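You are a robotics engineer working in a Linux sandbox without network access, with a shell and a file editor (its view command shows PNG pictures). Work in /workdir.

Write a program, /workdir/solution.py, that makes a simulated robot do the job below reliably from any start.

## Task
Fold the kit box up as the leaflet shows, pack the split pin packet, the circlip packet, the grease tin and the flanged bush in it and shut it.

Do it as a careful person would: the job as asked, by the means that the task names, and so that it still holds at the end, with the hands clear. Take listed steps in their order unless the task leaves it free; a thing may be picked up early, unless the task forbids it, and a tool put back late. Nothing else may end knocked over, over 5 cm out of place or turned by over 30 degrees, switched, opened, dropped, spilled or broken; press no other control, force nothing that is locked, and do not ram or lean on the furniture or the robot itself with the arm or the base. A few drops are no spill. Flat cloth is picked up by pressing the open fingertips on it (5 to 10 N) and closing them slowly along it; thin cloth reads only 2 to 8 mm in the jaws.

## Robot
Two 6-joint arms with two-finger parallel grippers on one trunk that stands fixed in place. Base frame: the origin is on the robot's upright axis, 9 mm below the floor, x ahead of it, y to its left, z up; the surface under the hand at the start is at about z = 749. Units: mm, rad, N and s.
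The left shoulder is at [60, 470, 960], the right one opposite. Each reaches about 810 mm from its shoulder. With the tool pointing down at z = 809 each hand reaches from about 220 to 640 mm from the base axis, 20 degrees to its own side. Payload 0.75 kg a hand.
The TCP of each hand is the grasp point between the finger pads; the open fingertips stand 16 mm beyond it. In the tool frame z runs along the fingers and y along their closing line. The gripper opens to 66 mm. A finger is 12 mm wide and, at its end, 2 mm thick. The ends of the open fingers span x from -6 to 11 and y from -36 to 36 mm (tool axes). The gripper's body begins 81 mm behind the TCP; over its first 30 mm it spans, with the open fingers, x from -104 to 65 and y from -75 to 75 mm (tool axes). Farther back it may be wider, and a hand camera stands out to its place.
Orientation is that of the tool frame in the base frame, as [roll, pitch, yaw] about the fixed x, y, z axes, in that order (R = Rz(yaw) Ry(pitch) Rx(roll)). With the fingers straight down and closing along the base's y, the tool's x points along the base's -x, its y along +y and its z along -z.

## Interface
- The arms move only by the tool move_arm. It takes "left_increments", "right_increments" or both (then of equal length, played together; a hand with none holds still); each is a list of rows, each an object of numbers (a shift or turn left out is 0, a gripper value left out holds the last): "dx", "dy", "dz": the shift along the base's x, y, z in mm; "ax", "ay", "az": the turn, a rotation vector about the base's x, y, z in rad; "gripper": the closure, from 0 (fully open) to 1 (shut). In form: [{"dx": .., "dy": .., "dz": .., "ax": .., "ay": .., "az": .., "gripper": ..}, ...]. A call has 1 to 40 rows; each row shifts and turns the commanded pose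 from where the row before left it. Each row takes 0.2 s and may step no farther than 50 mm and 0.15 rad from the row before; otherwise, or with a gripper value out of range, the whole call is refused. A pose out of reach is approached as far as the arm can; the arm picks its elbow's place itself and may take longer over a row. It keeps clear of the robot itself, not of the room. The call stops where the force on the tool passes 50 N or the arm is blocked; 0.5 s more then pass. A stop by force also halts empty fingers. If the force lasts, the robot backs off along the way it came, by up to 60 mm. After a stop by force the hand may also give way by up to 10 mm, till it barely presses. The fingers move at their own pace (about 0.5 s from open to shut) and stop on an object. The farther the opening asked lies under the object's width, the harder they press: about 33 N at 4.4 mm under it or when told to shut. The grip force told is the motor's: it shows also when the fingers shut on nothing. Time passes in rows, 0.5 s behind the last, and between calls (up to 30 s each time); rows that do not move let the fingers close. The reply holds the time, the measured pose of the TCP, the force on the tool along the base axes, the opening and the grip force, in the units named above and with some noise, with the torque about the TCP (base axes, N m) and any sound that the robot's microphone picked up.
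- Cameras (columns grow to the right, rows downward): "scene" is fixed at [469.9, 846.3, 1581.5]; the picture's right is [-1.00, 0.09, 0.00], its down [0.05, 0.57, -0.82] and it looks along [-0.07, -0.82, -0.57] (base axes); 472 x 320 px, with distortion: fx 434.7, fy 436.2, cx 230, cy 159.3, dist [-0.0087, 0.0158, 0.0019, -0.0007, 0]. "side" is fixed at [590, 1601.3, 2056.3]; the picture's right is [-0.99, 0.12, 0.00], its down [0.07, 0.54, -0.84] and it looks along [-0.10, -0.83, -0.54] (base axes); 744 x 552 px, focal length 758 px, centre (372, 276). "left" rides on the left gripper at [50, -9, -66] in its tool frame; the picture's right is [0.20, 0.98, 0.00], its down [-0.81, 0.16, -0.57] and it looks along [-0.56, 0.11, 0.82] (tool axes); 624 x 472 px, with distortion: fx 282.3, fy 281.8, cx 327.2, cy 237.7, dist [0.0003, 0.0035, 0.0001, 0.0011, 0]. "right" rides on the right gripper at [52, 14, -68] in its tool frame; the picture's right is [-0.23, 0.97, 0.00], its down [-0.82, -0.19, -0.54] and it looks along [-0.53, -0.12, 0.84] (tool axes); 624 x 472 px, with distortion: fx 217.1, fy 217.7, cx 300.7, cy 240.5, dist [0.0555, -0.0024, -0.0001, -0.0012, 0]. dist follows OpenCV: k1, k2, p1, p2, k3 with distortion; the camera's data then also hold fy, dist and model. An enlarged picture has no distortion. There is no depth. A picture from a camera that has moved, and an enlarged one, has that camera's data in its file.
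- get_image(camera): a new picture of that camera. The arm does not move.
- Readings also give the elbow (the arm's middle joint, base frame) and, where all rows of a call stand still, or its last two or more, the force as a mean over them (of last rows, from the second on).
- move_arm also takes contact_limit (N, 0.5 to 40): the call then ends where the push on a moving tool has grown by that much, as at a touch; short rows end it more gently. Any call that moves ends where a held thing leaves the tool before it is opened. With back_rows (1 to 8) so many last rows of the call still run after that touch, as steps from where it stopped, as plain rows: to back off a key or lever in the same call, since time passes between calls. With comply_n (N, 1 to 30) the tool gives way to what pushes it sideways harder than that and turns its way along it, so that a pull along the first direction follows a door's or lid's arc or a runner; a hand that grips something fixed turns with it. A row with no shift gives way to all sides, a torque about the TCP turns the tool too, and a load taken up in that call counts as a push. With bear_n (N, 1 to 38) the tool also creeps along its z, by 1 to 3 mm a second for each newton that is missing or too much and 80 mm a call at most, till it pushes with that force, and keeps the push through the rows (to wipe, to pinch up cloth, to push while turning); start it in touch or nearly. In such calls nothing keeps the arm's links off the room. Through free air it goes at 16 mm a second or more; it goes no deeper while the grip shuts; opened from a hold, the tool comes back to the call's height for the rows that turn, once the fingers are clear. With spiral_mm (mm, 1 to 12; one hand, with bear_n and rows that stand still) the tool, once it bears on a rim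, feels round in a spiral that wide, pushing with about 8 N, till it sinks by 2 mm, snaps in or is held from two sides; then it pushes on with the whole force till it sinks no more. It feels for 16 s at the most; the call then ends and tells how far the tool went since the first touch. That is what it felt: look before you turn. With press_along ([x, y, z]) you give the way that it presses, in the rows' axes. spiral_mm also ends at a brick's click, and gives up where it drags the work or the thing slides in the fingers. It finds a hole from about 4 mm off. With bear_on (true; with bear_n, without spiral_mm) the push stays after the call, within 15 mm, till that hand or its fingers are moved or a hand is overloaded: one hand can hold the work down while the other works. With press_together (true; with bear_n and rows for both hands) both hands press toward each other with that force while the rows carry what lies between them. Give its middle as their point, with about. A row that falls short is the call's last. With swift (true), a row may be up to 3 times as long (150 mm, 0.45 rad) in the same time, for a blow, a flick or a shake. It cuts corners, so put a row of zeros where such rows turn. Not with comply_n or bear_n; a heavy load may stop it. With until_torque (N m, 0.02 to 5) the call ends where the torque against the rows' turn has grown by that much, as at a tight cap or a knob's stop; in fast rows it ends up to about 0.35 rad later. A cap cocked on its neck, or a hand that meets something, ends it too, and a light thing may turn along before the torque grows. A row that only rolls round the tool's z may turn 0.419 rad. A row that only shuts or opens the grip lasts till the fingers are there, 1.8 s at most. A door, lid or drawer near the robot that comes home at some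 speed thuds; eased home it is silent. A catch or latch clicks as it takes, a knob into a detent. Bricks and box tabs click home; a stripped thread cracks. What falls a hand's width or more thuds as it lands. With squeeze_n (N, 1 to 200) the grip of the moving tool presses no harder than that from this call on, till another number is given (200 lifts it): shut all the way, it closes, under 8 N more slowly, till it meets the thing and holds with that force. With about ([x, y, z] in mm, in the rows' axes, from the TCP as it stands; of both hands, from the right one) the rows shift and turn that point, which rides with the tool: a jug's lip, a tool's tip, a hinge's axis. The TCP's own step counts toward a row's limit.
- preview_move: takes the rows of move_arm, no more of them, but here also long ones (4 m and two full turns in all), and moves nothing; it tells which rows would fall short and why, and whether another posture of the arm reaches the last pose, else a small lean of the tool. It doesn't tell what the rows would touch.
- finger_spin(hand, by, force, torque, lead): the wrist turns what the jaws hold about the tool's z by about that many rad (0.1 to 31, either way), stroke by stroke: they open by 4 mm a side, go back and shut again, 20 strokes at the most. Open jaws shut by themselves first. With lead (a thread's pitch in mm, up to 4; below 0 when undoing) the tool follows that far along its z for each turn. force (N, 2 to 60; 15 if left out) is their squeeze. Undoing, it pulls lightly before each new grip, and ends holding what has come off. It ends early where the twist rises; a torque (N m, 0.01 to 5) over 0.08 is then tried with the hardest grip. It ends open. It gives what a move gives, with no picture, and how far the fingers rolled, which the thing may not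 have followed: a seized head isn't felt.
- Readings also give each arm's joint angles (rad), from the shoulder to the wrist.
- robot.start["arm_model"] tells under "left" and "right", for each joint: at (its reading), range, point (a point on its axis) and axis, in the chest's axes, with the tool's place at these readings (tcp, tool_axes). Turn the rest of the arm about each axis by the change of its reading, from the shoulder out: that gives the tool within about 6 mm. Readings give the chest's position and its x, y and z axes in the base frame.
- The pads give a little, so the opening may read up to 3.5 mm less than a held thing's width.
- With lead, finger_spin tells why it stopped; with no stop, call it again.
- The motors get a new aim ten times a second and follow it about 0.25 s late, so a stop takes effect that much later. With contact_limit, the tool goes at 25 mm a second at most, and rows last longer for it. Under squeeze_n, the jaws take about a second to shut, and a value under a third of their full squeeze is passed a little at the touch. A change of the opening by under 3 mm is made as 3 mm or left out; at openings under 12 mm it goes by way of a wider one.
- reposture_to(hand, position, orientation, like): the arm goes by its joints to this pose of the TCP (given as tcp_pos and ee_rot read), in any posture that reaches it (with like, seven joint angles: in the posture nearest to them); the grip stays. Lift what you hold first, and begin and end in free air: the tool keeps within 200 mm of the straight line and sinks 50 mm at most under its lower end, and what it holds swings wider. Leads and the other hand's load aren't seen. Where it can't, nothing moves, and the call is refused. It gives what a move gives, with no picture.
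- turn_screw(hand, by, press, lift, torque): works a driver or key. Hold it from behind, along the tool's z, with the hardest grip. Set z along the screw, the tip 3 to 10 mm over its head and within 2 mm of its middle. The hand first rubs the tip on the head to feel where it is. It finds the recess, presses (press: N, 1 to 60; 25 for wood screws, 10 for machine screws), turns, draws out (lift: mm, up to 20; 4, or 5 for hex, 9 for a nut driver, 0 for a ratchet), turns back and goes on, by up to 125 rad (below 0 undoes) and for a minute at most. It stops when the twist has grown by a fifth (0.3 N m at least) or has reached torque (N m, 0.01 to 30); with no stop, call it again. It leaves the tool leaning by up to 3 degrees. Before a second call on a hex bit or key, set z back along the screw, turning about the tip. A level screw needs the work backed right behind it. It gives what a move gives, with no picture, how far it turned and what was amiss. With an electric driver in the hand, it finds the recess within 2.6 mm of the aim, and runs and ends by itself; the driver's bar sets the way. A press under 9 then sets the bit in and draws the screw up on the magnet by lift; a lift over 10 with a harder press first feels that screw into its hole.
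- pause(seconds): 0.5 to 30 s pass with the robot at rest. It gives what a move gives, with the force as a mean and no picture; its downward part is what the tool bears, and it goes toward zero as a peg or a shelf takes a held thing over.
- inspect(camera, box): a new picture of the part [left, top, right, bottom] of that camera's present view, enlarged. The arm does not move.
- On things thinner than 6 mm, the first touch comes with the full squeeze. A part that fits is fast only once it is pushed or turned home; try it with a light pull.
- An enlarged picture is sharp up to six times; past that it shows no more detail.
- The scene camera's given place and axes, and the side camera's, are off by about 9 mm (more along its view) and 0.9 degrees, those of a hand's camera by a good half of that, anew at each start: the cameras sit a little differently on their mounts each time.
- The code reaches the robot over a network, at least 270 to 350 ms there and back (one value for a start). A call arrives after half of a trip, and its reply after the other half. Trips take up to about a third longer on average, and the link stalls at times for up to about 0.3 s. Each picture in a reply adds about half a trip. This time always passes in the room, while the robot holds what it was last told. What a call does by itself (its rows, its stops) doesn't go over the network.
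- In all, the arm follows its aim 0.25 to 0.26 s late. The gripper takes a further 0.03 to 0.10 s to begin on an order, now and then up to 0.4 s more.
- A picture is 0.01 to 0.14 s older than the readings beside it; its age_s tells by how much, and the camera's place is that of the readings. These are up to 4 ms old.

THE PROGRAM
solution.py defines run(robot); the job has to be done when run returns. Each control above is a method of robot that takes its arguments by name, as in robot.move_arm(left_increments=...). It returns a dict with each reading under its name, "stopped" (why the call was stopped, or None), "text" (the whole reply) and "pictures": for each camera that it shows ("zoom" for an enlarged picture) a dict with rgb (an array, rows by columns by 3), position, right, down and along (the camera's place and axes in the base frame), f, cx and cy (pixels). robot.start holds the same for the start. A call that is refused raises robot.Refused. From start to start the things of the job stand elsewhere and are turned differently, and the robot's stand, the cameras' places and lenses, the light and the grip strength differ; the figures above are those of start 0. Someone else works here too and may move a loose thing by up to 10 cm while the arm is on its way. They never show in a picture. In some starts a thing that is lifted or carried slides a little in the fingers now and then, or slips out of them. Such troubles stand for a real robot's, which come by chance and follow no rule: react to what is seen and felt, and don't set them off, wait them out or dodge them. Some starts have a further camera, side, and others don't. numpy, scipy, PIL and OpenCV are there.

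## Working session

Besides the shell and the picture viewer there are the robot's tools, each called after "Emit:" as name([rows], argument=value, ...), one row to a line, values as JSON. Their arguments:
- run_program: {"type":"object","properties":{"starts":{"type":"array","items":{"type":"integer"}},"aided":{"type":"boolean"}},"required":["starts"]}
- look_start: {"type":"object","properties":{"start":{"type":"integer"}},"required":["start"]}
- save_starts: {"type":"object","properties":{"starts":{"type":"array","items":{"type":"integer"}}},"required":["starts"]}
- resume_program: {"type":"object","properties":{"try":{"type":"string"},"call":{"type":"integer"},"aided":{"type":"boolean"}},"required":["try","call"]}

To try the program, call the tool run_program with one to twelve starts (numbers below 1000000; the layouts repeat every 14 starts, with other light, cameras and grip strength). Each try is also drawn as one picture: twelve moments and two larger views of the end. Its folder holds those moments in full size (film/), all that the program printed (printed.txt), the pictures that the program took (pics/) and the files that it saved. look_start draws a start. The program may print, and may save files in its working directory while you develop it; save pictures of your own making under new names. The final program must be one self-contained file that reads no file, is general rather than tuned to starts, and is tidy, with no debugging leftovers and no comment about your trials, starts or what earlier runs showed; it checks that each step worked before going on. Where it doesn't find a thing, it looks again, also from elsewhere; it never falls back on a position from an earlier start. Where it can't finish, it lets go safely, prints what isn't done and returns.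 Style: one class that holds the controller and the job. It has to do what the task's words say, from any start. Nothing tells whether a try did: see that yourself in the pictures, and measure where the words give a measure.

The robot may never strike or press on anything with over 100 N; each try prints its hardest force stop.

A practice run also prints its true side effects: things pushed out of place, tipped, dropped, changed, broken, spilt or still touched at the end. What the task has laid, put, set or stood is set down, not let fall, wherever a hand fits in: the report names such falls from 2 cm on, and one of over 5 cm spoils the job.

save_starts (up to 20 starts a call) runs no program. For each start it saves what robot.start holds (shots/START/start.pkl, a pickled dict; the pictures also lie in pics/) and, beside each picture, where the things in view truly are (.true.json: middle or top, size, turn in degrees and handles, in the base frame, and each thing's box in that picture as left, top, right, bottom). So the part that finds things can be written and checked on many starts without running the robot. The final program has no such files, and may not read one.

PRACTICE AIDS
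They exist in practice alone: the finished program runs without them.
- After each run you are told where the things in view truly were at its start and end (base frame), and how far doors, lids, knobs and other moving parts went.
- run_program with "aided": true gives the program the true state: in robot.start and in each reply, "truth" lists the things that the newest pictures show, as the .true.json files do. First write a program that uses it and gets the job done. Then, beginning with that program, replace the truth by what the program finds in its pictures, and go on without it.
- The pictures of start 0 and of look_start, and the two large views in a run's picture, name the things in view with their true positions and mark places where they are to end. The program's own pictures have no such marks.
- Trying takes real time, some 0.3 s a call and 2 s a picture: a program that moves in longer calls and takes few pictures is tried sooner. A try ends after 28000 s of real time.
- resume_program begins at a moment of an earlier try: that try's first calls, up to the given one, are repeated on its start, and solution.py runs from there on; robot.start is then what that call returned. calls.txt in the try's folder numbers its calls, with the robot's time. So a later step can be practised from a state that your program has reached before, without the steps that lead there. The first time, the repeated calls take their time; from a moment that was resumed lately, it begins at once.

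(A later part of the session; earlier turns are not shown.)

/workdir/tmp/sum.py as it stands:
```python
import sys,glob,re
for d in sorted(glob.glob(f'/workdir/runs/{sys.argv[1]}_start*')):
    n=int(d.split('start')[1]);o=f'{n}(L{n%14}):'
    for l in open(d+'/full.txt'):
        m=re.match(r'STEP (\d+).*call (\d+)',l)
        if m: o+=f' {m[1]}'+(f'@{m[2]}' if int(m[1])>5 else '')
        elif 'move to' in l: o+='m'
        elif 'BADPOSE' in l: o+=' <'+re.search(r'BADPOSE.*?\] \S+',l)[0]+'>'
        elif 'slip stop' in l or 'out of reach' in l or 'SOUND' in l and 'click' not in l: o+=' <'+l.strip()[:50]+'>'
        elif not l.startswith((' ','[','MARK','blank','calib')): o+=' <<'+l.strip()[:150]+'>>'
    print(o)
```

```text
DONE {'Rbe': 89, 'back': 87, 'lid': 92, 'Rw': 99, 'Rs': 89, 'Lbe': 89, 'top': 87, 'Lw': 99, 'flap': 88, 'Rfe': 90}

start 296: the program ran to its end; ended at 1547 s after 700 calls; force stops 0; side effects: none; picture: runs/116_start296/film.png
truly, at the start (base frame, mm): kit box middle [290.0, -85.0, 749.0], turned -145.0 degrees; split pin packet middle [536.0, 150.0, 761.0], turned 52.0 degrees; kit box inside top [291.0, -86.0, 751.0], turned -145.0 degrees; circlip packet middle [494.0, 91.0, 761.0], turned -48.0 degrees; grease tin middle [477.0, 223.0, 760.0], turned 92.0 degrees; flanged bush middle [405.0, 114.0, 760.0], turned 146.0 degrees; kit box back wall middle [345.0, -164.0, 749.0], turned to -0.0 degrees (shut 90.0, open 0.0); kit box left side middle [393.0, -12.0, 749.0], turned to 0.0 degrees (shut 90.0, open 0.0); kit box left back ear middle [448.0, -91.0, 749.0], turned to 0.0 degrees (shut 90.0, open 0.0); kit box front wall middle [234.0, -6.0, 749.0], turned to -0.0 degrees (shut 90.0, open 0.0);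 kit box lid middle [397.0, -238.0, 749.0], turned to -0.0 degrees (shut 90.0, open 0.0); kit box right side middle [186.0, -157.0, 749.0], turned to 0.0 degrees (shut 90.0, open 0.0); kit box right back ear middle [242.0, -236.0, 749.0], turned to 0.0 degrees (shut 90.0, open 0.0); kit box wall top middle [218.0, 17.0, 749.0], turned to -0.0 degrees (shut 90.0, open 0.0); kit box left lid wing middle [494.0, -174.0, 749.0], turned to 0.0 degrees (shut 90.0, open 0.0); kit box left front ear middle [337.0, 67.0, 749.0], turned to -0.0 degrees (shut 90.0, open 0.0)
truly, at the end (base frame, mm): kit box middle [319.0, -113.0, 749.0], turned -151.0 degrees; split pin packet middle [272.0, -137.0, 760.0], turned -54.0 degrees; kit box inside top [320.0, -115.0, 751.0], turned -151.0 degrees; circlip packet middle [370.0, -91.0, 760.0], turned -57.0 degrees; grease tin middle [335.0, -141.0, 760.0], turned -44.0 degrees; flanged bush middle [310.0, -95.0, 760.0], turned -142.0 degrees; kit box right back ear middle [287.0, -209.0, 774.0], turned to 89.4 degrees (shut 90.0, open 0.0); kit box back wall middle [354.0, -177.0, 774.0], turned to 87.5 degrees (shut 90.0, open 0.0); kit box leaflet middle [568.0, -572.0, 880.0], turned -136.0 degrees; kit box lid middle [322.0, -119.0, 798.0], turned to 93.1 degrees (shut 90.0, open 0.0); kit box right lid wing middle [238.0, -162.0, 779.0], turned to 99.0 degrees (shut 90.0, open 0.0); kit box right side middle [230.0, -162.0, 774.0], turned to 89.4 degrees (shut 90.0, open 0.0); service kit tray middle [470.0, 145.0, 754.0], turned -133.0 degrees; kit box left back ear middle [417.0, -137.0, 774.0], turned to 89.4 degrees (shut 90.0, open 0.0); kit box left lid wing middle [403.0, -72.0, 779.0], turned to 100.0 degrees (shut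 90.0, open 0.0); kit box wall top middle [286.0, -53.0, 798.0], turned to 91.1 degrees (shut 90.0, open 0.0)
truly, parts that move: kit box back wall turns from 90 (shut) to 0 (open) degrees: -0 at the start, -0.7 to 90 on the way, 87.5 at the end; kit box left side turns from 90 (shut) to 0 (open) degrees: 0 at the start, 0 to 144.4 on the way, 89.4 at the end; kit box left back ear turns from 90 (shut) to 0 (open) degrees: 0 at the start, -18.4 to 138.3 on the way, 89.4 at the end; kit box front wall turns from 90 (shut) to 0 (open) degrees: -0 at the start, -0.6 to 91.6 on the way, 89.4 at the end; kit box lid turns from 90 (shut) to 0 (open) degrees: -0 at the start, -0.4 to 93.1 on the way, 93.1 at the end; kit box right side turns from 90 (shut) to 0 (open) degrees: 0 at the start, 0 to 147.9 on the way, 89.4 at the end; kit box right back ear turns from 90 (shut) to 0 (open) degrees: 0 at the start, -27.3 to 137.2 on the way, 89.4 at the end; kit box wall top turns from 90 (shut) to 0 (open) degrees: -0 at the start, -0.1 to 98.4 on the way, 91.1 at the end
DONE {'Rbe': 89, 'back': 88, 'lid': 93, 'Rw': 99, 'Rs': 89, 'Lbe': 89, 'Lw': 100, 'top': 91}

start 297: the program ran to its end; ended at 1583 s after 706 calls; force stops 0; side effects: none; picture: runs/116_start297/film.png
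truly, at the start (base frame, mm): kit box middle [308.0, -150.0, 736.0], turned -95.0 degrees; split pin packet middle [407.0, 178.0, 747.0], turned 70.0 degrees; kit box inside top [309.0, -150.0, 737.0], turned -95.0 degrees; circlip packet middle [417.0, 73.0, 747.0], turned -16.0 degrees; grease tin middle [333.0, 55.0, 747.0], turned -41.0 degrees; flanged bush middle [296.0, 137.0, 747.0], turned 53.0 degrees; kit box back wall middle [404.0, -158.0, 736.0], turned to -0.0 degrees (shut 90.0, open 0.0); kit box lid middle [494.0, -165.0, 736.0], turned to -0.0 degrees (shut 90.0, open 0.0); kit box right back ear middle [393.0, -283.0, 736.0], turned to 0.0 degrees (shut 90.0, open 0.0); kit box right lid wing middle [488.0, -280.0, 736.0], turned to 0.0 degrees (shut 90.0, open 0.0); kit box right side middle [297.0, -275.0, 736.0], turned to 0.0 degrees (shut 90.0, open 0.0); kit box left back ear middle [413.0, -32.0, 736.0], turned to 0.0 degrees (shut 90.0, open 0.0); kit box left lid wing middle [507.0, -50.0, 736.0], turned to 0.0 degrees (shut 90.0, open 0.0); kit box lid flap middle [580.0, -172.0, 736.0], turned to 0.0 degrees (shut 90.0, open 0.0); kit box left side middle [318.0, -24.0, 736.0], turned to 0.0 degrees (shut 90.0, open 0.0); kit box front wall middle [212.0, -142.0, 736.0], turned to -0.0 degrees (shut 90.0, open 0.0)
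truly, at the end (base frame, mm): kit box middle [325.0, -131.0, 736.0], turned -155.0 degrees; split pin packet middle [273.0, -150.0, 746.0], turned 118.0 degrees; kit box inside top [326.0, -133.0, 737.0], turned -155.0 degrees; circlip packet middle [372.0, -104.0, 746.0], turned -59.0 degrees; grease tin middle [337.0, -159.0, 746.0], turned -175.0 degrees; flanged bush middle [316.0, -113.0, 746.0], turned -21.0 degrees; kit box back wall middle [356.0, -197.0, 760.0], turned to 87.5 degrees (shut 90.0, open 0.0); kit box lid middle [328.0, -137.0, 785.0], turned to 92.6 degrees (shut 90.0, open 0.0); service kit tray middle [354.0, 123.0, 741.0], turned -80.0 degrees; kit box right lid wing middle [242.0, -175.0, 766.0], turned to 99.2 degrees (shut 90.0, open 0.0); kit box left back ear middle [422.0, -161.0, 761.0], turned to 89.4 degrees (shut 90.0, open 0.0); kit box right side middle [233.0, -175.0, 760.0], turned to 89.2 degrees (shut 90.0, open 0.0); kit box left lid wing middle [412.0, -95.0, 767.0], turned to 100.1 degrees (shut 90.0, open 0.0); kit box wall top middle [296.0, -69.0, 785.0], turned to 88.4 degrees (shut 90.0, open 0.0); kit box left side middle [417.0, -87.0, 760.0], turned to 89.2 degrees (shut 90.0, open 0.0); kit box lid flap middle [299.0, -77.0, 765.0], turned to 87.1 degrees (shut 90.0, open 0.0)
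truly, parts that move: kit box back wall turns from 90 (shut) to 0 (open) degrees: -0 at the start, -0.4 to 90.5 on the way, 87.5 at the end; kit box lid turns from 90 (shut) to 0 (open) degrees: -0 at the start, -0.8 to 92.6 on the way, 92.6 at the end; kit box right back ear turns from 90 (shut) to 0 (open) degrees: 0 at the start, -26.3 to 137.6 on the way, 89.4 at the end; kit box right lid wing turns from 90 (shut) to 0 (open) degrees: 0 at the start, 0 to 172 on the way, 99.2 at the end; kit box right side turns from 90 (shut) to 0 (open) degrees: 0 at the start, 0 to 147.3 on the way, 89.2 at the end; kit box left back ear turns from 90 (shut) to 0 (open) degrees: 0 at the start, -23.6 to 138 on the way, 89.4 at the end; kit box left lid wing turns from 90 (shut) to 0 (open) degrees: 0 at the start, 0 to 172 on the way, 100.1 at the end; kit box lid flap turns from 90 (shut) to 0 (open) degrees: 0 at the start, 0 to 113.3 on the way, 87.1 at the end
DONE {'Rbe': 89, 'back': 88, 'lid': 93, 'Rw': 99, 'Lbe': 89, 'Rs': 89, 'Lw': 100, 'top': 88, 'Ls': 89}

start 298: the program ran to its end; ended at 1619 s after 751 calls; force stops 0; side effects: none; picture: runs/116_start298/film.png
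truly, at the start (base frame, mm): kit box middle [301.0, -158.0, 740.0], turned -121.0 degrees; split pin packet middle [557.0, 77.0, 751.0], turned 38.0 degrees; kit box inside top [303.0, -159.0, 741.0], turned -121.0 degrees; circlip packet middle [501.0, 16.0, 751.0], turned -132.0 degrees; grease tin middle [454.0, 165.0, 751.0], turned 116.0 degrees; flanged bush middle [426.0, 80.0, 752.0], turned -53.0 degrees; kit box back wall middle [383.0, -209.0, 740.0], turned to -0.0 degrees (shut 90.0, open 0.0); kit box left side middle [367.0, -51.0, 740.0], turned to 0.0 degrees (shut 90.0, open 0.0); kit box front wall middle [219.0, -108.0, 740.0], turned to -0.0 degrees (shut 90.0, open 0.0); kit box left back ear middle [449.0, -101.0, 740.0], turned to 0.0 degrees (shut 90.0, open 0.0); kit box wall top middle [195.0, -93.0, 740.0], turned to -0.0 degrees (shut 90.0, open 0.0); kit box left front ear middle [284.0, 0.0, 740.0], turned to -0.0 degrees (shut 90.0, open 0.0); kit box right side middle [235.0, -266.0, 740.0], turned to 0.0 degrees (shut 90.0, open 0.0); kit box inner wall middle [172.0, -79.0, 740.0], turned to -0.0 degrees (shut 90.0, open 0.0); kit box right back ear middle [317.0, -316.0, 740.0], turned to 0.0 degrees (shut 90.0, open 0.0); kit box lid middle [461.0, -256.0, 740.0], turned to 0.0 degrees (shut 90.0, open 0.0)
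truly, at the end (base frame, mm): kit box middle [330.0, -116.0, 740.0], turned -149.0 degrees; split pin packet middle [287.0, -148.0, 750.0], turned -50.0 degrees; kit box inside top [330.0, -118.0, 741.0], turned -149.0 degrees; circlip packet middle [377.0, -94.0, 750.0], turned 126.0 degrees; grease tin middle [345.0, -144.0, 750.0], turned 3.0 degrees; flanged bush middle [317.0, -99.0, 751.0], turned 76.0 degrees; kit box right back ear middle [302.0, -213.0, 765.0], turned to 89.4 degrees (shut 90.0, open 0.0); kit box back wall middle [367.0, -178.0, 764.0], turned to 87.4 degrees (shut 90.0, open 0.0); kit box right lid wing middle [251.0, -169.0, 770.0], turned to 97.2 degrees (shut 90.0, open 0.0); kit box lid middle [333.0, -122.0, 789.0], turned to 92.5 degrees (shut 90.0, open 0.0); kit box right side middle [243.0, -169.0, 764.0], turned to 89.2 degrees (shut 90.0, open 0.0); kit box leaflet middle [545.0, -606.0, 871.0], turned -139.0 degrees; kit box left back ear middle [429.0, -136.0, 765.0], turned to 89.4 degrees (shut 90.0, open 0.0); kit box wall top middle [294.0, -58.0, 789.0], turned to 87.3 degrees (shut 90.0, open 0.0); kit box right front ear middle [232.0, -96.0, 765.0], turned to 89.6 degrees (shut 90.0, open 0.0); kit box left lid wing middle [412.0, -71.0, 770.0], turned to 98.8 degrees (shut 90.0, open 0.0)
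truly, parts that move: kit box back wall turns from 90 (shut) to 0 (open) degrees: -0 at the start, -0.4 to 90.5 on the way, 87.4 at the end; kit box left side turns from 90 (shut) to 0 (open) degrees: 0 at the start, 0 to 148 on the way, 89.2 at the end; kit box front wall turns from 90 (shut) to 0 (open) degrees: -0 at the start, -0.7 to 90.6 on the way, 89.4 at the end; kit box left back ear turns from 90 (shut) to 0 (open) degrees: 0 at the start, -27.8 to 138.1 on the way, 89.4 at the end; kit box wall top turns from 90 (shut) to 0 (open) degrees: -0 at the start, -0 to 97.1 on the way, 87.3 at the end; kit box left front ear turns from 90 (shut) to 0 (open) degrees: -0 at the start, -27.8 to 136.1 on the way, 89.6 at the end; kit box right side turns from 90 (shut) to 0 (open) degrees: 0 at the start, 0 to 148.4 on the way, 89.2 at the end; kit box inner wall turns from 90 (shut) to 0 (open) degrees: -0 at the start, -0 to 110.4 on the way, 91.9 at the end
DONE {'Rbe': 89, 'back': 87, 'Rw': 97, 'lid': 92, 'Rs': 89, 'Lbe': 89, 'top': 87, 'Rfe': 90, 'Lw': 99}

start 299: the program ran to its end; ended at 1823 s after 845 calls; force stops 1, the hardest at 50 N; side effects: none; picture: runs/116_start299/film.png
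truly, at the start (base frame, mm): kit box middle [402.0, -78.0, 745.0], turned -121.0 degrees; split pin packet middle [548.0, 155.0, 755.0], turned -171.0 degrees; kit box inside top [403.0, -78.0, 746.0], turned -121.0 degrees; circlip packet middle [515.0, 91.0, 755.0], turned -79.0 degrees; grease tin middle [466.0, 187.0, 755.0], turned -158.0 degrees; flanged bush middle [432.0, 129.0, 756.0], turned -48.0 degrees; kit box left front ear middle [384.0, 81.0, 745.0], turned to -0.0 degrees (shut 90.0, open 0.0); service kit tray middle [492.0, 156.0, 750.0], turned -121.0 degrees; kit box left side middle [467.0, 30.0, 745.0], turned to 0.0 degrees (shut 90.0, open 0.0); kit box right front ear middle [253.0, -135.0, 745.0], turned to -0.0 degrees (shut 90.0, open 0.0); kit box inner wall middle [272.0, 1.0, 745.0], turned to -0.0 degrees (shut 90.0, open 0.0); kit box front wall middle [319.0, -28.0, 745.0], turned to -0.0 degrees (shut 90.0, open 0.0); kit box wall top middle [295.0, -13.0, 745.0], turned to -0.0 degrees (shut 90.0, open 0.0); kit box right side middle [336.0, -185.0, 745.0], turned to 0.0 degrees (shut 90.0, open 0.0); kit box left back ear middle [549.0, -20.0, 745.0], turned to 0.0 degrees (shut 90.0, open 0.0); kit box right back ear middle [418.0, -235.0, 745.0], turned to 0.0 degrees (shut 90.0, open 0.0)
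truly, at the end (base frame, mm): kit box middle [305.0, -92.0, 745.0], turned -149.0 degrees; split pin packet middle [257.0, -117.0, 755.0], turned 121.0 degrees; kit box inside top [306.0, -94.0, 746.0], turned -149.0 degrees; circlip packet middle [353.0, -67.0, 755.0], turned -53.0 degrees; grease tin middle [322.0, -119.0, 755.0], turned 115.0 degrees; flanged bush middle [295.0, -72.0, 756.0], turned 16.0 degrees; kit box right back ear middle [278.0, -189.0, 769.0], turned to 89.4 degrees (shut 90.0, open 0.0); kit box back wall middle [343.0, -154.0, 769.0], turned to 87.5 degrees (shut 90.0, open 0.0); kit box right lid wing middle [226.0, -145.0, 775.0], turned to 96.3 degrees (shut 90.0, open 0.0); kit box lid middle [309.0, -98.0, 793.0], turned to 92.8 degrees (shut 90.0, open 0.0); kit box right side middle [219.0, -145.0, 769.0], turned to 89.5 degrees (shut 90.0, open 0.0); kit box left back ear middle [404.0, -112.0, 769.0], turned to 89.4 degrees (shut 90.0, open 0.0); kit box leaflet middle [681.0, -495.0, 876.0], turned -123.0 degrees; kit box left lid wing middle [388.0, -47.0, 775.0], turned to 99.9 degrees (shut 90.0, open 0.0); kit box wall top middle [270.0, -34.0, 794.0], turned to 92.2 degrees (shut 90.0, open 0.0); kit box right front ear middle [208.0, -72.0, 769.0], turned to 89.6 degrees (shut 90.0, open 0.0)
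truly, parts that move: kit box left front ear turns from 90 (shut) to 0 (open) degrees: -0 at the start, -14.1 to 137 on the way, 89.6 at the end; kit box left side turns from 90 (shut) to 0 (open) degrees: 0 at the start, 0 to 142.8 on the way, 89.5 at the end; kit box right front ear turns from 90 (shut) to 0 (open) degrees: -0 at the start, -16.6 to 137.5 on the way, 89.6 at the end; kit box inner wall turns from 90 (shut) to 0 (open) degrees: -0 at the start, -0 to 108.8 on the way, 87 at the end; kit box front wall turns from 90 (shut) to 0 (open) degrees: -0 at the start, -1.6 to 91.3 on the way, 89.4 at the end; kit box wall top turns from 90 (shut) to 0 (open) degrees: -0 at the start, -0.1 to 97.4 on the way, 92.2 at the end; kit box right side turns from 90 (shut) to 0 (open) degrees: 0 at the start, 0 to 143.9 on the way, 89.5 at the end; kit box left back ear turns from 90 (shut) to 0 (open) degrees: 0 at the start, -14.3 to 137.6 on the way, 89.4 at the end
fold the right side: a move was stopped in row 2 (right hand): the force on the tool passed its limit at 50 N
pack part 1 of 4: the left hand has no hold
DONE {'Rbe': 89, 'back': 88, 'Rw': 96, 'lid': 93, 'Rs': 90, 'Lbe': 89, 'Lw': 100, 'top': 92, 'Rfe': 90}

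start 300: the program ran to its end; ended at 1628 s after 732 calls; force stops 0; side effects: none; picture: runs/116_start300/film.png
truly, at the start (base frame, mm): kit box middle [302.0, -198.0, 747.0], turned -142.0 degrees; split pin packet middle [549.0, 12.0, 758.0], turned 42.0 degrees; kit box inside top [304.0, -200.0, 748.0], turned -142.0 degrees; circlip packet middle [476.0, -65.0, 758.0], turned 83.0 degrees; grease tin middle [420.0, 16.0, 758.0], turned 122.0 degrees; flanged bush middle [469.0, 54.0, 758.0], turned 75.0 degrees; kit box back wall middle [361.0, -275.0, 747.0], turned to -0.0 degrees (shut 90.0, open 0.0); kit box left side middle [402.0, -121.0, 747.0], turned to 0.0 degrees (shut 90.0, open 0.0); kit box left back ear middle [461.0, -197.0, 747.0], turned to 0.0 degrees (shut 90.0, open 0.0); kit box lid middle [417.0, -346.0, 747.0], turned to 0.0 degrees (shut 90.0, open 0.0); kit box front wall middle [243.0, -122.0, 747.0], turned to -0.0 degrees (shut 90.0, open 0.0); kit box right side middle [203.0, -276.0, 747.0], turned to 0.0 degrees (shut 90.0, open 0.0); kit box right back ear middle [262.0, -351.0, 747.0], turned to 0.0 degrees (shut 90.0, open 0.0); kit box left lid wing middle [510.0, -278.0, 747.0], turned to 0.0 degrees (shut 90.0, open 0.0); kit box wall top middle [226.0, -100.0, 747.0], turned to -0.0 degrees (shut 90.0, open 0.0); kit box left front ear middle [342.0, -44.0, 747.0], turned to -0.0 degrees (shut 90.0, open 0.0)
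truly, at the end (base frame, mm): kit box middle [329.0, -212.0, 747.0], turned -131.0 degrees; split pin packet middle [294.0, -253.0, 757.0], turned 144.0 degrees; kit box inside top [330.0, -213.0, 748.0], turned -131.0 degrees; circlip packet middle [368.0, -176.0, 757.0], turned -36.0 degrees; grease tin middle [353.0, -236.0, 757.0], turned 63.0 degrees; flanged bush middle [314.0, -201.0, 757.0], turned 168.0 degrees; kit box right back ear middle [331.0, -313.0, 772.0], turned to 89.4 degrees (shut 90.0, open 0.0); kit box right lid wing middle [270.0, -285.0, 778.0], turned to 99.0 degrees (shut 90.0, open 0.0); kit box lid middle [334.0, -217.0, 796.0], turned to 92.5 degrees (shut 90.0, open 0.0); kit box back wall middle [384.0, -260.0, 772.0], turned to 87.5 degrees (shut 90.0, open 0.0); kit box right side middle [262.0, -288.0, 772.0], turned to 89.4 degrees (shut 90.0, open 0.0); kit box left back ear middle [430.0, -202.0, 772.0], turned to 89.4 degrees (shut 90.0, open 0.0); kit box wall top middle [278.0, -167.0, 796.0], turned to 92.0 degrees (shut 90.0, open 0.0); kit box lid flap middle [284.0, -172.0, 776.0], turned to 87.1 degrees (shut 90.0, open 0.0); kit box inner wall middle [281.0, -169.0, 772.0], turned to 87.1 degrees (shut 90.0, open 0.0); kit box front wall middle [275.0, -164.0, 772.0], turned to 89.4 degrees (shut 90.0, open 0.0)
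truly, parts that move: kit box back wall turns from 90 (shut) to 0 (open) degrees: -0 at the start, -0.8 to 90.5 on the way, 87.5 at the end; kit box left side turns from 90 (shut) to 0 (open) degrees: 0 at the start, 0 to 147.3 on the way, 89.4 at the end; kit box left back ear turns from 90 (shut) to 0 (open) degrees: 0 at the start, -26.1 to 138.1 on the way, 89.4 at the end; kit box lid turns from 90 (shut) to 0 (open) degrees: 0 at the start, -0.6 to 92.5 on the way, 92.5 at the end; kit box front wall turns from 90 (shut) to 0 (open) degrees: -0 at the start, -0.9 to 91.6 on the way, 89.4 at the end; kit box right side turns from 90 (shut) to 0 (open) degrees: 0 at the start, 0 to 144.4 on the way, 89.4 at the end; kit box right back ear turns from 90 (shut) to 0 (open) degrees: 0 at the start, -17.4 to 137.4 on the way, 89.4 at the end; kit box left lid wing turns from 90 (shut) to 0 (open) degrees: 0 at the start, 0 to 172 on the way, 100.6 at the end
pack part 1 of 4: the right hand has no hold
DONE {'Rbe': 89, 'Rw': 99, 'lid': 92, 'back': 88, 'Rs': 89, 'Lbe': 89, 'top': 92, 'flap': 87, 'inner': 87, 'front': 89}

start 301: the program ran to its end; ended at 1615 s after 698 calls; force stops 0; side effects: none; picture: runs/116_start301/film.png
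truly, at the start (base frame, mm): kit box middle [355.0, -266.0, 735.0], turned -106.0 degrees; split pin packet middle [442.0, 47.0, 747.0], turned -49.0 degrees; kit box inside top [356.0, -266.0, 736.0], turned -106.0 degrees; circlip packet middle [422.0, -54.0, 746.0], turned -52.0 degrees; grease tin middle [350.0, 63.0, 746.0], turned 75.0 degrees; flanged bush middle [318.0, -21.0, 747.0], turned -143.0 degrees; kit box right back ear middle [412.0, -413.0, 735.0], turned to 0.0 degrees (shut 90.0, open 0.0); kit box right lid wing middle [506.0, -429.0, 735.0], turned to 0.0 degrees (shut 90.0, open 0.0); kit box right side middle [320.0, -387.0, 735.0], turned to 0.0 degrees (shut 90.0, open 0.0); kit box back wall middle [447.0, -292.0, 735.0], turned to -0.0 degrees (shut 90.0, open 0.0); kit box lid middle [535.0, -317.0, 735.0], turned to 0.0 degrees (shut 90.0, open 0.0); service kit tray middle [393.0, 4.0, 740.0], turned -103.0 degrees; kit box left front ear middle [295.0, -118.0, 735.0], turned to -0.0 degrees (shut 90.0, open 0.0); kit box right front ear middle [227.0, -360.0, 735.0], turned to -0.0 degrees (shut 90.0, open 0.0); kit box lid flap middle [618.0, -340.0, 735.0], turned to 0.0 degrees (shut 90.0, open 0.0); kit box left side middle [389.0, -144.0, 735.0], turned to 0.0 degrees (shut 90.0, open 0.0)
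truly, at the end (base frame, mm): kit box middle [337.0, -229.0, 735.0], turned -130.0 degrees; split pin packet middle [310.0, -282.0, 746.0], turned 140.0 degrees; kit box inside top [338.0, -230.0, 736.0], turned -130.0 degrees; circlip packet middle [372.0, -194.0, 745.0], turned -34.0 degrees; grease tin middle [319.0, -216.0, 745.0], turned 151.0 degrees; flanged bush middle [359.0, -250.0, 746.0], turned 53.0 degrees; kit box right lid wing middle [279.0, -303.0, 766.0], turned to 98.8 degrees (shut 90.0, open 0.0); kit box lid middle [342.0, -234.0, 784.0], turned to 92.2 degrees (shut 90.0, open 0.0); kit box right side middle [271.0, -306.0, 760.0], turned to 89.6 degrees (shut 90.0, open 0.0); kit box back wall middle [392.0, -276.0, 760.0], turned to 87.4 degrees (shut 90.0, open 0.0); kit box wall top middle [284.0, -184.0, 784.0], turned to 93.4 degrees (shut 90.0, open 0.0); kit box right front ear middle [238.0, -240.0, 760.0], turned to 89.6 degrees (shut 90.0, open 0.0); kit box left back ear middle [437.0, -217.0, 760.0], turned to 89.4 degrees (shut 90.0, open 0.0); kit box lid flap middle [291.0, -190.0, 765.0], turned to 87.4 degrees (shut 90.0, open 0.0); kit box inner wall middle [287.0, -187.0, 760.0], turned to 85.8 degrees (shut 90.0, open 0.0); kit box front wall middle [282.0, -182.0, 760.0], turned to 89.4 degrees (shut 90.0, open 0.0)
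truly, parts that move: kit box right back ear turns from 90 (shut) to 0 (open) degrees: 0 at the start, -20.9 to 137.4 on the way, 89.4 at the end; kit box right lid wing turns from 90 (shut) to 0 (open) degrees: 0 at the start, 0 to 172 on the way, 98.8 at the end; kit box right side turns from 90 (shut) to 0 (open) degrees: 0 at the start, 0 to 146 on the way, 89.6 at the end; kit box back wall turns from 90 (shut) to 0 (open) degrees: -0 at the start, -0.7 to 90.5 on the way, 87.4 at the end; kit box lid turns from 90 (shut) to 0 (open) degrees: 0 at the start, -1.6 to 92.2 on the way, 92.2 at the end; kit box left front ear turns from 90 (shut) to 0 (open) degrees: -0 at the start, -27.8 to 136.3 on the way, 89.6 at the end; kit box right front ear turns from 90 (shut) to 0 (open) degrees: -0 at the start, -20.7 to 137.5 on the way, 89.6 at the end; kit box lid flap turns from 90 (shut) to 0 (open) degrees: 0 at the start, 0 to 106 on the way, 87.4 at the end
DONE {'Rbe': 89, 'Rw': 99, 'lid': 92, 'Rs': 90, 'back': 87, 'top': 93, 'Rfe': 90, 'Lbe': 89, 'flap': 87, 'inner': 86}

start 302: the program ran to its end; ended at 1660 s after 738 calls; force stops 0; side effects: none; picture: runs/116_start302/film.png
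truly, at the start (base frame, mm): kit box middle [341.0, -181.0, 751.0], turned -128.0 degrees; split pin packet middle [534.0, 71.0, 762.0], turned -177.0 degrees; kit box inside top [343.0, -182.0, 752.0], turned -128.0 degrees; circlip packet middle [486.0, -7.0, 761.0], turned -80.0 degrees; grease tin middle [404.0, 54.0, 762.0], turned 139.0 degrees; flanged bush middle [476.0, 135.0, 761.0], turned -98.0 degrees; kit box back wall middle [417.0, -241.0, 751.0], turned to -0.0 degrees (shut 90.0, open 0.0); kit box right side middle [263.0, -280.0, 751.0], turned to 0.0 degrees (shut 90.0, open 0.0); kit box front wall middle [266.0, -121.0, 751.0], turned to -0.0 degrees (shut 90.0, open 0.0); kit box right back ear middle [338.0, -339.0, 751.0], turned to 0.0 degrees (shut 90.0, open 0.0); kit box left side middle [420.0, -82.0, 751.0], turned to 0.0 degrees (shut 90.0, open 0.0); kit box left back ear middle [495.0, -142.0, 751.0], turned to 0.0 degrees (shut 90.0, open 0.0); kit box wall top middle [244.0, -104.0, 751.0], turned to -0.0 degrees (shut 90.0, open 0.0); kit box lid middle [488.0, -297.0, 751.0], turned to 0.0 degrees (shut 90.0, open 0.0); kit box right front ear middle [187.0, -219.0, 751.0], turned to -0.0 degrees (shut 90.0, open 0.0); kit box inner wall middle [223.0, -87.0, 751.0], turned to -0.0 degrees (shut 90.0, open 0.0)
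truly, at the end (base frame, mm): kit box middle [362.0, -126.0, 751.0], turned -148.0 degrees; split pin packet middle [408.0, -101.0, 761.0], turned 128.0 degrees; kit box inside top [363.0, -127.0, 752.0], turned -148.0 degrees; circlip packet middle [317.0, -160.0, 761.0], turned 123.0 degrees; grease tin middle [377.0, -150.0, 761.0], turned -3.0 degrees; flanged bush middle [352.0, -110.0, 760.0], turned -30.0 degrees; kit box right back ear middle [336.0, -224.0, 775.0], turned to 89.4 degrees (shut 90.0, open 0.0); kit box back wall middle [401.0, -188.0, 775.0], turned to 87.5 degrees (shut 90.0, open 0.0); kit box right lid wing middle [285.0, -180.0, 780.0], turned to 98.8 degrees (shut 90.0, open 0.0); kit box right side middle [276.0, -180.0, 775.0], turned to 89.4 degrees (shut 90.0, open 0.0); kit box lid middle [366.0, -132.0, 799.0], turned to 93.3 degrees (shut 90.0, open 0.0); kit box leaflet middle [617.0, -547.0, 882.0], turned -135.0 degrees; kit box left back ear middle [461.0, -144.0, 775.0], turned to 89.4 degrees (shut 90.0, open 0.0); kit box right front ear middle [264.0, -107.0, 775.0], turned to 89.6 degrees (shut 90.0, open 0.0); kit box wall top middle [325.0, -68.0, 800.0], turned to 87.7 degrees (shut 90.0, open 0.0); kit box lid flap middle [330.0, -75.0, 777.0], turned to 86.4 degrees (shut 90.0, open 0.0)
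truly, parts that move: kit box back wall turns from 90 (shut) to 0 (open) degrees: -0 at the start, -0.6 to 90.5 on the way, 87.5 at the end; kit box right side turns from 90 (shut) to 0 (open) degrees: 0 at the start, 0 to 147.3 on the way, 89.4 at the end; kit box front wall turns from 90 (shut) to 0 (open) degrees: -0 at the start, -0.3 to 91.9 on the way, 89.4 at the end; kit box right back ear turns from 90 (shut) to 0 (open) degrees: 0 at the start, -26.4 to 137.8 on the way, 89.4 at the end; kit box left side turns from 90 (shut) to 0 (open) degrees: 0 at the start, 0 to 145.8 on the way, 89.4 at the end; kit box left back ear turns from 90 (shut) to 0 (open) degrees: 0 at the start, -22.2 to 138.1 on the way, 89.4 at the end; kit box wall top turns from 90 (shut) to 0 (open) degrees: -0 at the start, -0.2 to 97.1 on the way, 87.7 at the end; kit box lid turns from 90 (shut) to 0 (open) degrees: 0 at the start, -0.9 to 93.3 on the way, 93.3 at the end
DONE {'Rbe': 89, 'back': 88, 'Rw': 99, 'Rs': 89, 'lid': 93, 'Lbe': 89, 'Rfe': 90, 'top': 88, 'flap': 86}

start 303: the program ran to its end; ended at 1820 s after 821 calls; force stops 0; side effects: none; picture: runs/116_start303/film.png
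truly, at the start (base frame, mm): kit box middle [357.0, -153.0, 744.0], turned -129.0 degrees; split pin packet middle [605.0, 50.0, 756.0], turned 35.0 degrees; kit box inside top [358.0, -154.0, 746.0], turned -129.0 degrees; circlip packet middle [527.0, -5.0, 756.0], turned -157.0 degrees; grease tin middle [524.0, 129.0, 755.0], turned -94.0 degrees; flanged bush middle [470.0, 72.0, 756.0], turned -56.0 degrees; kit box back wall middle [432.0, -213.0, 744.0], turned to -0.0 degrees (shut 90.0, open 0.0); kit box left front ear middle [360.0, 7.0, 744.0], turned to -0.0 degrees (shut 90.0, open 0.0); kit box right side middle [277.0, -251.0, 744.0], turned to 0.0 degrees (shut 90.0, open 0.0); kit box front wall middle [282.0, -92.0, 744.0], turned to -0.0 degrees (shut 90.0, open 0.0); kit box right back ear middle [352.0, -311.0, 744.0], turned to 0.0 degrees (shut 90.0, open 0.0); kit box left side middle [436.0, -55.0, 744.0], turned to 0.0 degrees (shut 90.0, open 0.0); kit box left back ear middle [510.0, -115.0, 744.0], turned to 0.0 degrees (shut 90.0, open 0.0); kit box lid middle [502.0, -270.0, 744.0], turned to 0.0 degrees (shut 90.0, open 0.0); kit box wall top middle [260.0, -74.0, 744.0], turned to -0.0 degrees (shut 90.0, open 0.0); kit box right front ear middle [202.0, -189.0, 744.0], turned to -0.0 degrees (shut 90.0, open 0.0)
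truly, at the end (base frame, mm): kit box middle [327.0, -118.0, 744.0], turned -143.0 degrees; split pin packet middle [374.0, -98.0, 755.0], turned 121.0 degrees; kit box inside top [328.0, -120.0, 746.0], turned -143.0 degrees; circlip packet middle [287.0, -157.0, 755.0], turned -46.0 degrees; grease tin middle [312.0, -98.0, 755.0], turned -97.0 degrees; flanged bush middle [349.0, -149.0, 755.0], turned -106.0 degrees; kit box right back ear middle [309.0, -218.0, 769.0], turned to 89.5 degrees (shut 90.0, open 0.0); kit box back wall middle [371.0, -176.0, 769.0], turned to 87.4 degrees (shut 90.0, open 0.0); kit box leaflet middle [511.0, -610.0, 875.0], turned -144.0 degrees; kit box right lid wing middle [254.0, -178.0, 775.0], turned to 98.6 degrees (shut 90.0, open 0.0); kit box right side middle [246.0, -179.0, 769.0], turned to 89.2 degrees (shut 90.0, open 0.0); kit box lid middle [331.0, -124.0, 793.0], turned to 92.4 degrees (shut 90.0, open 0.0); kit box left back ear middle [428.0, -128.0, 769.0], turned to 89.5 degrees (shut 90.0, open 0.0); kit box wall top middle [286.0, -63.0, 794.0], turned to 81.4 degrees (shut 90.0, open 0.0); kit box lid flap middle [291.0, -70.0, 773.0], turned to 87.2 degrees (shut 90.0, open 0.0); kit box left lid wing middle [405.0, -65.0, 775.0], turned to 99.2 degrees (shut 90.0, open 0.0)
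truly, parts that move: kit box back wall turns from 90 (shut) to 0 (open) degrees: -0 at the start, -1.2 to 90.5 on the way, 87.4 at the end; kit box left front ear turns from 90 (shut) to 0 (open) degrees: -0 at the start, -16.6 to 134.6 on the way, 89.6 at the end; kit box right side turns from 90 (shut) to 0 (open) degrees: 0 at the start, 0 to 148.4 on the way, 89.2 at the end; kit box front wall turns from 90 (shut) to 0 (open) degrees: -0 at the start, -1.8 to 93.8 on the way, 89.5 at the end; kit box right back ear turns from 90 (shut) to 0 (open) degrees: 0 at the start, -29 to 138.2 on the way, 89.5 at the end; kit box left side turns from 90 (shut) to 0 (open) degrees: 0 at the start, 0 to 143.6 on the way, 89.2 at the end; kit box left back ear turns from 90 (shut) to 0 (open) degrees: 0 at the start, -16.9 to 137.6 on the way, 89.5 at the end; kit box lid turns from 90 (shut) to 0 (open) degrees: 0 at the start, -1 to 92.4 on the way, 92.4 at the end
lock the front wall: the right hand has no hold
DONE {'Rbe': 90, 'back': 87, 'Rw': 99, 'Rs': 89, 'lid': 92, 'Lbe': 90, 'Rfe': 90, 'top': 81, 'flap': 87}

start 305: the program ran to its end; ended at 1673 s after 706 calls; force stops 0; side effects: none; picture: runs/116_start305/film.png
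truly, at the start (base frame, mm): kit box middle [343.0, -208.0, 732.0], turned -101.0 degrees; split pin packet middle [404.0, 72.0, 742.0], turned 59.0 degrees; kit box inside top [345.0, -208.0, 733.0], turned -101.0 degrees; circlip packet middle [377.0, -19.0, 744.0], turned -24.0 degrees; grease tin middle [310.0, 96.0, 743.0], turned 131.0 degrees; flanged bush middle [276.0, 2.0, 743.0], turned 149.0 degrees; kit box back wall middle [438.0, -226.0, 732.0], turned to -0.0 degrees (shut 90.0, open 0.0); kit box right back ear middle [414.0, -350.0, 732.0], turned to 0.0 degrees (shut 90.0, open 0.0); kit box right side middle [320.0, -332.0, 732.0], turned to 0.0 degrees (shut 90.0, open 0.0); kit box lid middle [527.0, -243.0, 732.0], turned to 0.0 degrees (shut 90.0, open 0.0); kit box right lid wing middle [508.0, -357.0, 732.0], turned to 0.0 degrees (shut 90.0, open 0.0); service kit tray middle [333.0, 54.0, 737.0], turned -103.0 degrees; kit box front wall middle [248.0, -190.0, 732.0], turned to -0.0 degrees (shut 90.0, open 0.0); kit box left back ear middle [460.0, -102.0, 732.0], turned to 0.0 degrees (shut 90.0, open 0.0); kit box right front ear middle [224.0, -314.0, 732.0], turned to -0.0 degrees (shut 90.0, open 0.0); kit box left side middle [366.0, -84.0, 732.0], turned to 0.0 degrees (shut 90.0, open 0.0)
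truly, at the end (base frame, mm): kit box middle [311.0, -188.0, 732.0], turned -146.0 degrees; split pin packet middle [361.0, -168.0, 741.0], turned 118.0 degrees; kit box inside top [312.0, -189.0, 733.0], turned -146.0 degrees; circlip packet middle [268.0, -227.0, 743.0], turned -54.0 degrees; grease tin middle [303.0, -178.0, 743.0], turned -168.0 degrees; flanged bush middle [326.0, -215.0, 743.0], turned -72.0 degrees; kit box right back ear middle [288.0, -286.0, 756.0], turned to 89.4 degrees (shut 90.0, open 0.0); kit box back wall middle [352.0, -248.0, 756.0], turned to 87.5 degrees (shut 90.0, open 0.0); kit box lid middle [315.0, -194.0, 780.0], turned to 93.4 degrees (shut 90.0, open 0.0); kit box right lid wing middle [235.0, -244.0, 761.0], turned to 97.7 degrees (shut 90.0, open 0.0); kit box right side middle [227.0, -244.0, 756.0], turned to 89.4 degrees (shut 90.0, open 0.0); kit box left back ear middle [411.0, -204.0, 756.0], turned to 89.4 degrees (shut 90.0, open 0.0); kit box wall top middle [273.0, -131.0, 781.0], turned to 87.1 degrees (shut 90.0, open 0.0); kit box left lid wing middle [392.0, -139.0, 761.0], turned to 99.4 degrees (shut 90.0, open 0.0); kit box right front ear middle [213.0, -171.0, 756.0], turned to 89.6 degrees (shut 90.0, open 0.0); kit box lid flap middle [278.0, -138.0, 758.0], turned to 86.3 degrees (shut 90.0, open 0.0)
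truly, parts that move: kit box back wall turns from 90 (shut) to 0 (open) degrees: -0 at the start, -0.4 to 90.5 on the way, 87.5 at the end; kit box right back ear turns from 90 (shut) to 0 (open) degrees: 0 at the start, -27.8 to 137.9 on the way, 89.4 at the end; kit box right side turns from 90 (shut) to 0 (open) degrees: 0 at the start, 0 to 147.9 on the way, 89.4 at the end; kit box lid turns from 90 (shut) to 0 (open) degrees: 0 at the start, -0.6 to 93.4 on the way, 93.4 at the end; kit box right lid wing turns from 90 (shut) to 0 (open) degrees: 0 at the start, 0 to 172 on the way, 97.7 at the end; kit box front wall turns from 90 (shut) to 0 (open) degrees: -0 at the start, -0.1 to 91.6 on the way, 89.4 at the end; kit box left back ear turns from 90 (shut) to 0 (open) degrees: 0 at the start, -31.7 to 137.6 on the way, 89.4 at the end; kit box right front ear turns from 90 (shut) to 0 (open) degrees: -0 at the start, -27.8 to 137.4 on the way, 89.6 at the end
DONE {'Rbe': 89, 'back': 88, 'lid': 93, 'Rw': 98, 'Rs': 89, 'Lbe': 89, 'top': 87, 'Lw': 99, 'Rfe': 90, 'flap': 86}
```

```bash
cd /workdir; cp -r dev tmp/dev_116; ls; ls tmp | head -100; wc -l dev/*.py; python tmp/sum.py 116 | head -150
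```

```text
dev
pics
runs
shots
solution.py
start0
tmp
v.sh
__pycache__
a.py
al.py
all_scene.png
all_side.png
b.py
build.py
bush.py
c.py
col.py
core_v1.py
core_v2.py
core_v3.py
d.py
d1.txt
d2.py
d9.py
dev_082
dev_084
dev_085
dev_087
dev_094
dev_100
dev_101
dev_109
dev_113
dev_115
dev_116
drv_dev.py
drv_drop.py
drv_full.py
drv_pr.py
dry.py
e1.py
e2.py
e3.py
e4.py
e5.py
e6.py
ec.py
ed.py
ev.py
ev1.py
ev2.py
exp1.py
exp2.py
fb.py
fi.py
final.py
fit3.pkl
fit8.pkl
fitall.pkl
fo.py
fp.py
ft.py
g.py
hd.py
hp.py
hp2.py
job_v1.py
job_v2.py
job_v3.py
lag.py
lay.py
layouts.pkl
lg.py
lk.py
lk1.py
lk2.py
lk3.py
loc.py
m.png
m2.png
map.py
map2.py
map_lock.npy
map_rise.npy
map_start.npy
mon.py
mont.py
o.py
off.py
p.py
pe.py
pl.py
pr.py
pv.py
q.py
q2.py
rf.py
rr.py
sd.py
see_v2.py
see_v3.py
sh.py
slot.py
sol_086.py
sol_113.py
st.py
sum.py
   662 dev/core.py
   133 dev/dbg.py
    67 dev/flat.py
  1390 dev/job.py
    57 dev/kin.py
   257 dev/see.py
  2566 total
293(L13): 0 1 2 2 3 4m 5 6@225 7@235m 8@273m 9@320m <slip stop 1> 10@386m 11@441 12@484 13@532 14@557 15@581 16@605 17@628m <<DONE {'Rbe': 89, 'lid': 92, 'Rw': 98, 'Rs': 89, 'back': 87, 'top': 90, 'Rfe': 90, 'Lbe': 89, 'flap': 88, 'inner': 90}>>
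294(L0): 0mm 1 2 3 4 5m 6@244 7@256m 8@294m 9@339 10@411 11@463 12@511m 13@572 14@606 15@631 16@658m 17@697 <<DONE {'Rbe': 89, 'back': 88, 'Lbe': 89, 'lid': 93, 'Rw': 100, 'Rs': 89, 'Lw': 101, 'Ls': 89, 'top': 91}>>
295(L1): 0mm 1 2m 3 4 5 6@223 7@237m 8@274m 9@318 10@385 11@433 12@475m 13@536 14@571 15@596 16@623m 17@661 <<DONE {'Rbe': 89, 'back': 87, 'lid': 92, 'Rw': 99, 'Rs': 89, 'Lbe': 89, 'top': 87, 'Lw': 99, 'flap': 88, 'Rfe': 90}>>
296(L2): 0m 1 2 3 4 5 6@197m 7@227m 8@260 9@289 10@351 11@397 12@441m 13@498 14@532m 15@572 16@599 17@622 <<DONE {'Rbe': 89, 'back': 88, 'lid': 93, 'Rw': 99, 'Rs': 89, 'Lbe': 89, 'Lw': 100, 'top': 91}>>
297(L3): 0 1m 2 3 4 5m 6@220 7@232m 8@263 9@298 10@350 11@395 11@414 12@459m 13@518 14@549 15@574 16@601m 17@635 <<DONE {'Rbe': 89, 'back': 88, 'lid': 93, 'Rw': 99, 'Lbe': 89, 'Rs': 89, 'Lw': 100, 'top': 88, 'Ls': 89}>>
298(L4): 0 1 2m 3 4 5 6@207 7@221m 8@259 9@295 10@358 11@408 12@458m 13@519 14@554m 14@583 15@616 16@644 17@677 <<DONE {'Rbe': 89, 'back': 87, 'Rw': 97, 'lid': 92, 'Rs': 89, 'Lbe': 89, 'top': 87, 'Rfe': 90, 'Lw': 99}>>
299(L5): 0m 0 <<fold the right side: a move was stopped in row 2 (right hand): the force on the tool passed its limit at 50 N>> 0mm 1 2 3 4 5 6@327 7@339m 8@375 9@411 <slip stop 15> 11@468 12@516m 13@580 <<pack part 1 of 4: the left hand has no hold>> 13@624 14@663m 15@706 16@733m 17@773 <<DONE {'Rbe': 89, 'back': 88, 'Rw': 96, 'lid': 93, 'Rs': 90, 'Lbe': 89, 'Lw': 100, 'top': 92, 'Rfe': 90}>>
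300(L6): 0 1 2m 3 4 5 6@203 7@216m 8@248 9@280m 10@353m 11@410 12@455 13@505 <<pack part 1 of 4: the right hand has no hold>> 13@544 14@577 15@603 16@627 17@650m <<DONE {'Rbe': 89, 'Rw': 99, 'lid': 92, 'back': 88, 'Rs': 89, 'Lbe': 89, 'top': 92, 'flap': 87, 'inner': 87, 'front': 89}>>
301(L7): 0 1 2m 3 4m 5 6@214 7@225m 8@257m 9@299m 10@369m 11@424 12@462 13@514 14@541 15@563 16@589 17@613m <<DONE {'Rbe': 89, 'Rw': 99, 'lid': 92, 'Rs': 90, 'back': 87, 'top': 93, 'Rfe': 90, 'Lbe': 89, 'flap': 87, 'inner': 86}>>
302(L8): 0 1 2m 3 4 5 6@205 7@217m 8@259 9@296 10@361 11@413 12@462m 13@520 14@560 15@591 16@622 17@654 <<DONE {'Rbe': 89, 'back': 88, 'Rw': 99, 'Rs': 89, 'lid': 93, 'Lbe': 89, 'Rfe': 90, 'top': 88, 'flap': 86}>>
303(L9): 0 1 2m 3 4 5 6@203 7@216m 8@253 9@285 <slip stop 13> <<lock the front wall: the right hand has no hold>> 9@362 10@447 11@494 12@540m 13@603 14@639 15@666m 16@705 16@716 17@750 <<DONE {'Rbe': 90, 'back': 87, 'Rw': 99, 'Rs': 89, 'lid': 92, 'Lbe': 90, 'Rfe': 90, 'top': 81, 'flap': 87}>>
305(L11): 0 1 2m 3 4m 5 6@204m 7@241m 8@276 9@312m 10@370 11@415mm 12@478 13@529 14@565 15@587 16@609 17@631 <<DONE {'Rbe': 89, 'back': 88, 'lid': 93, 'Rw': 98, 'Rs': 89, 'Lbe': 89, 'top': 87, 'Lw': 99, 'Rfe': 90, 'flap': 86}>>
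```

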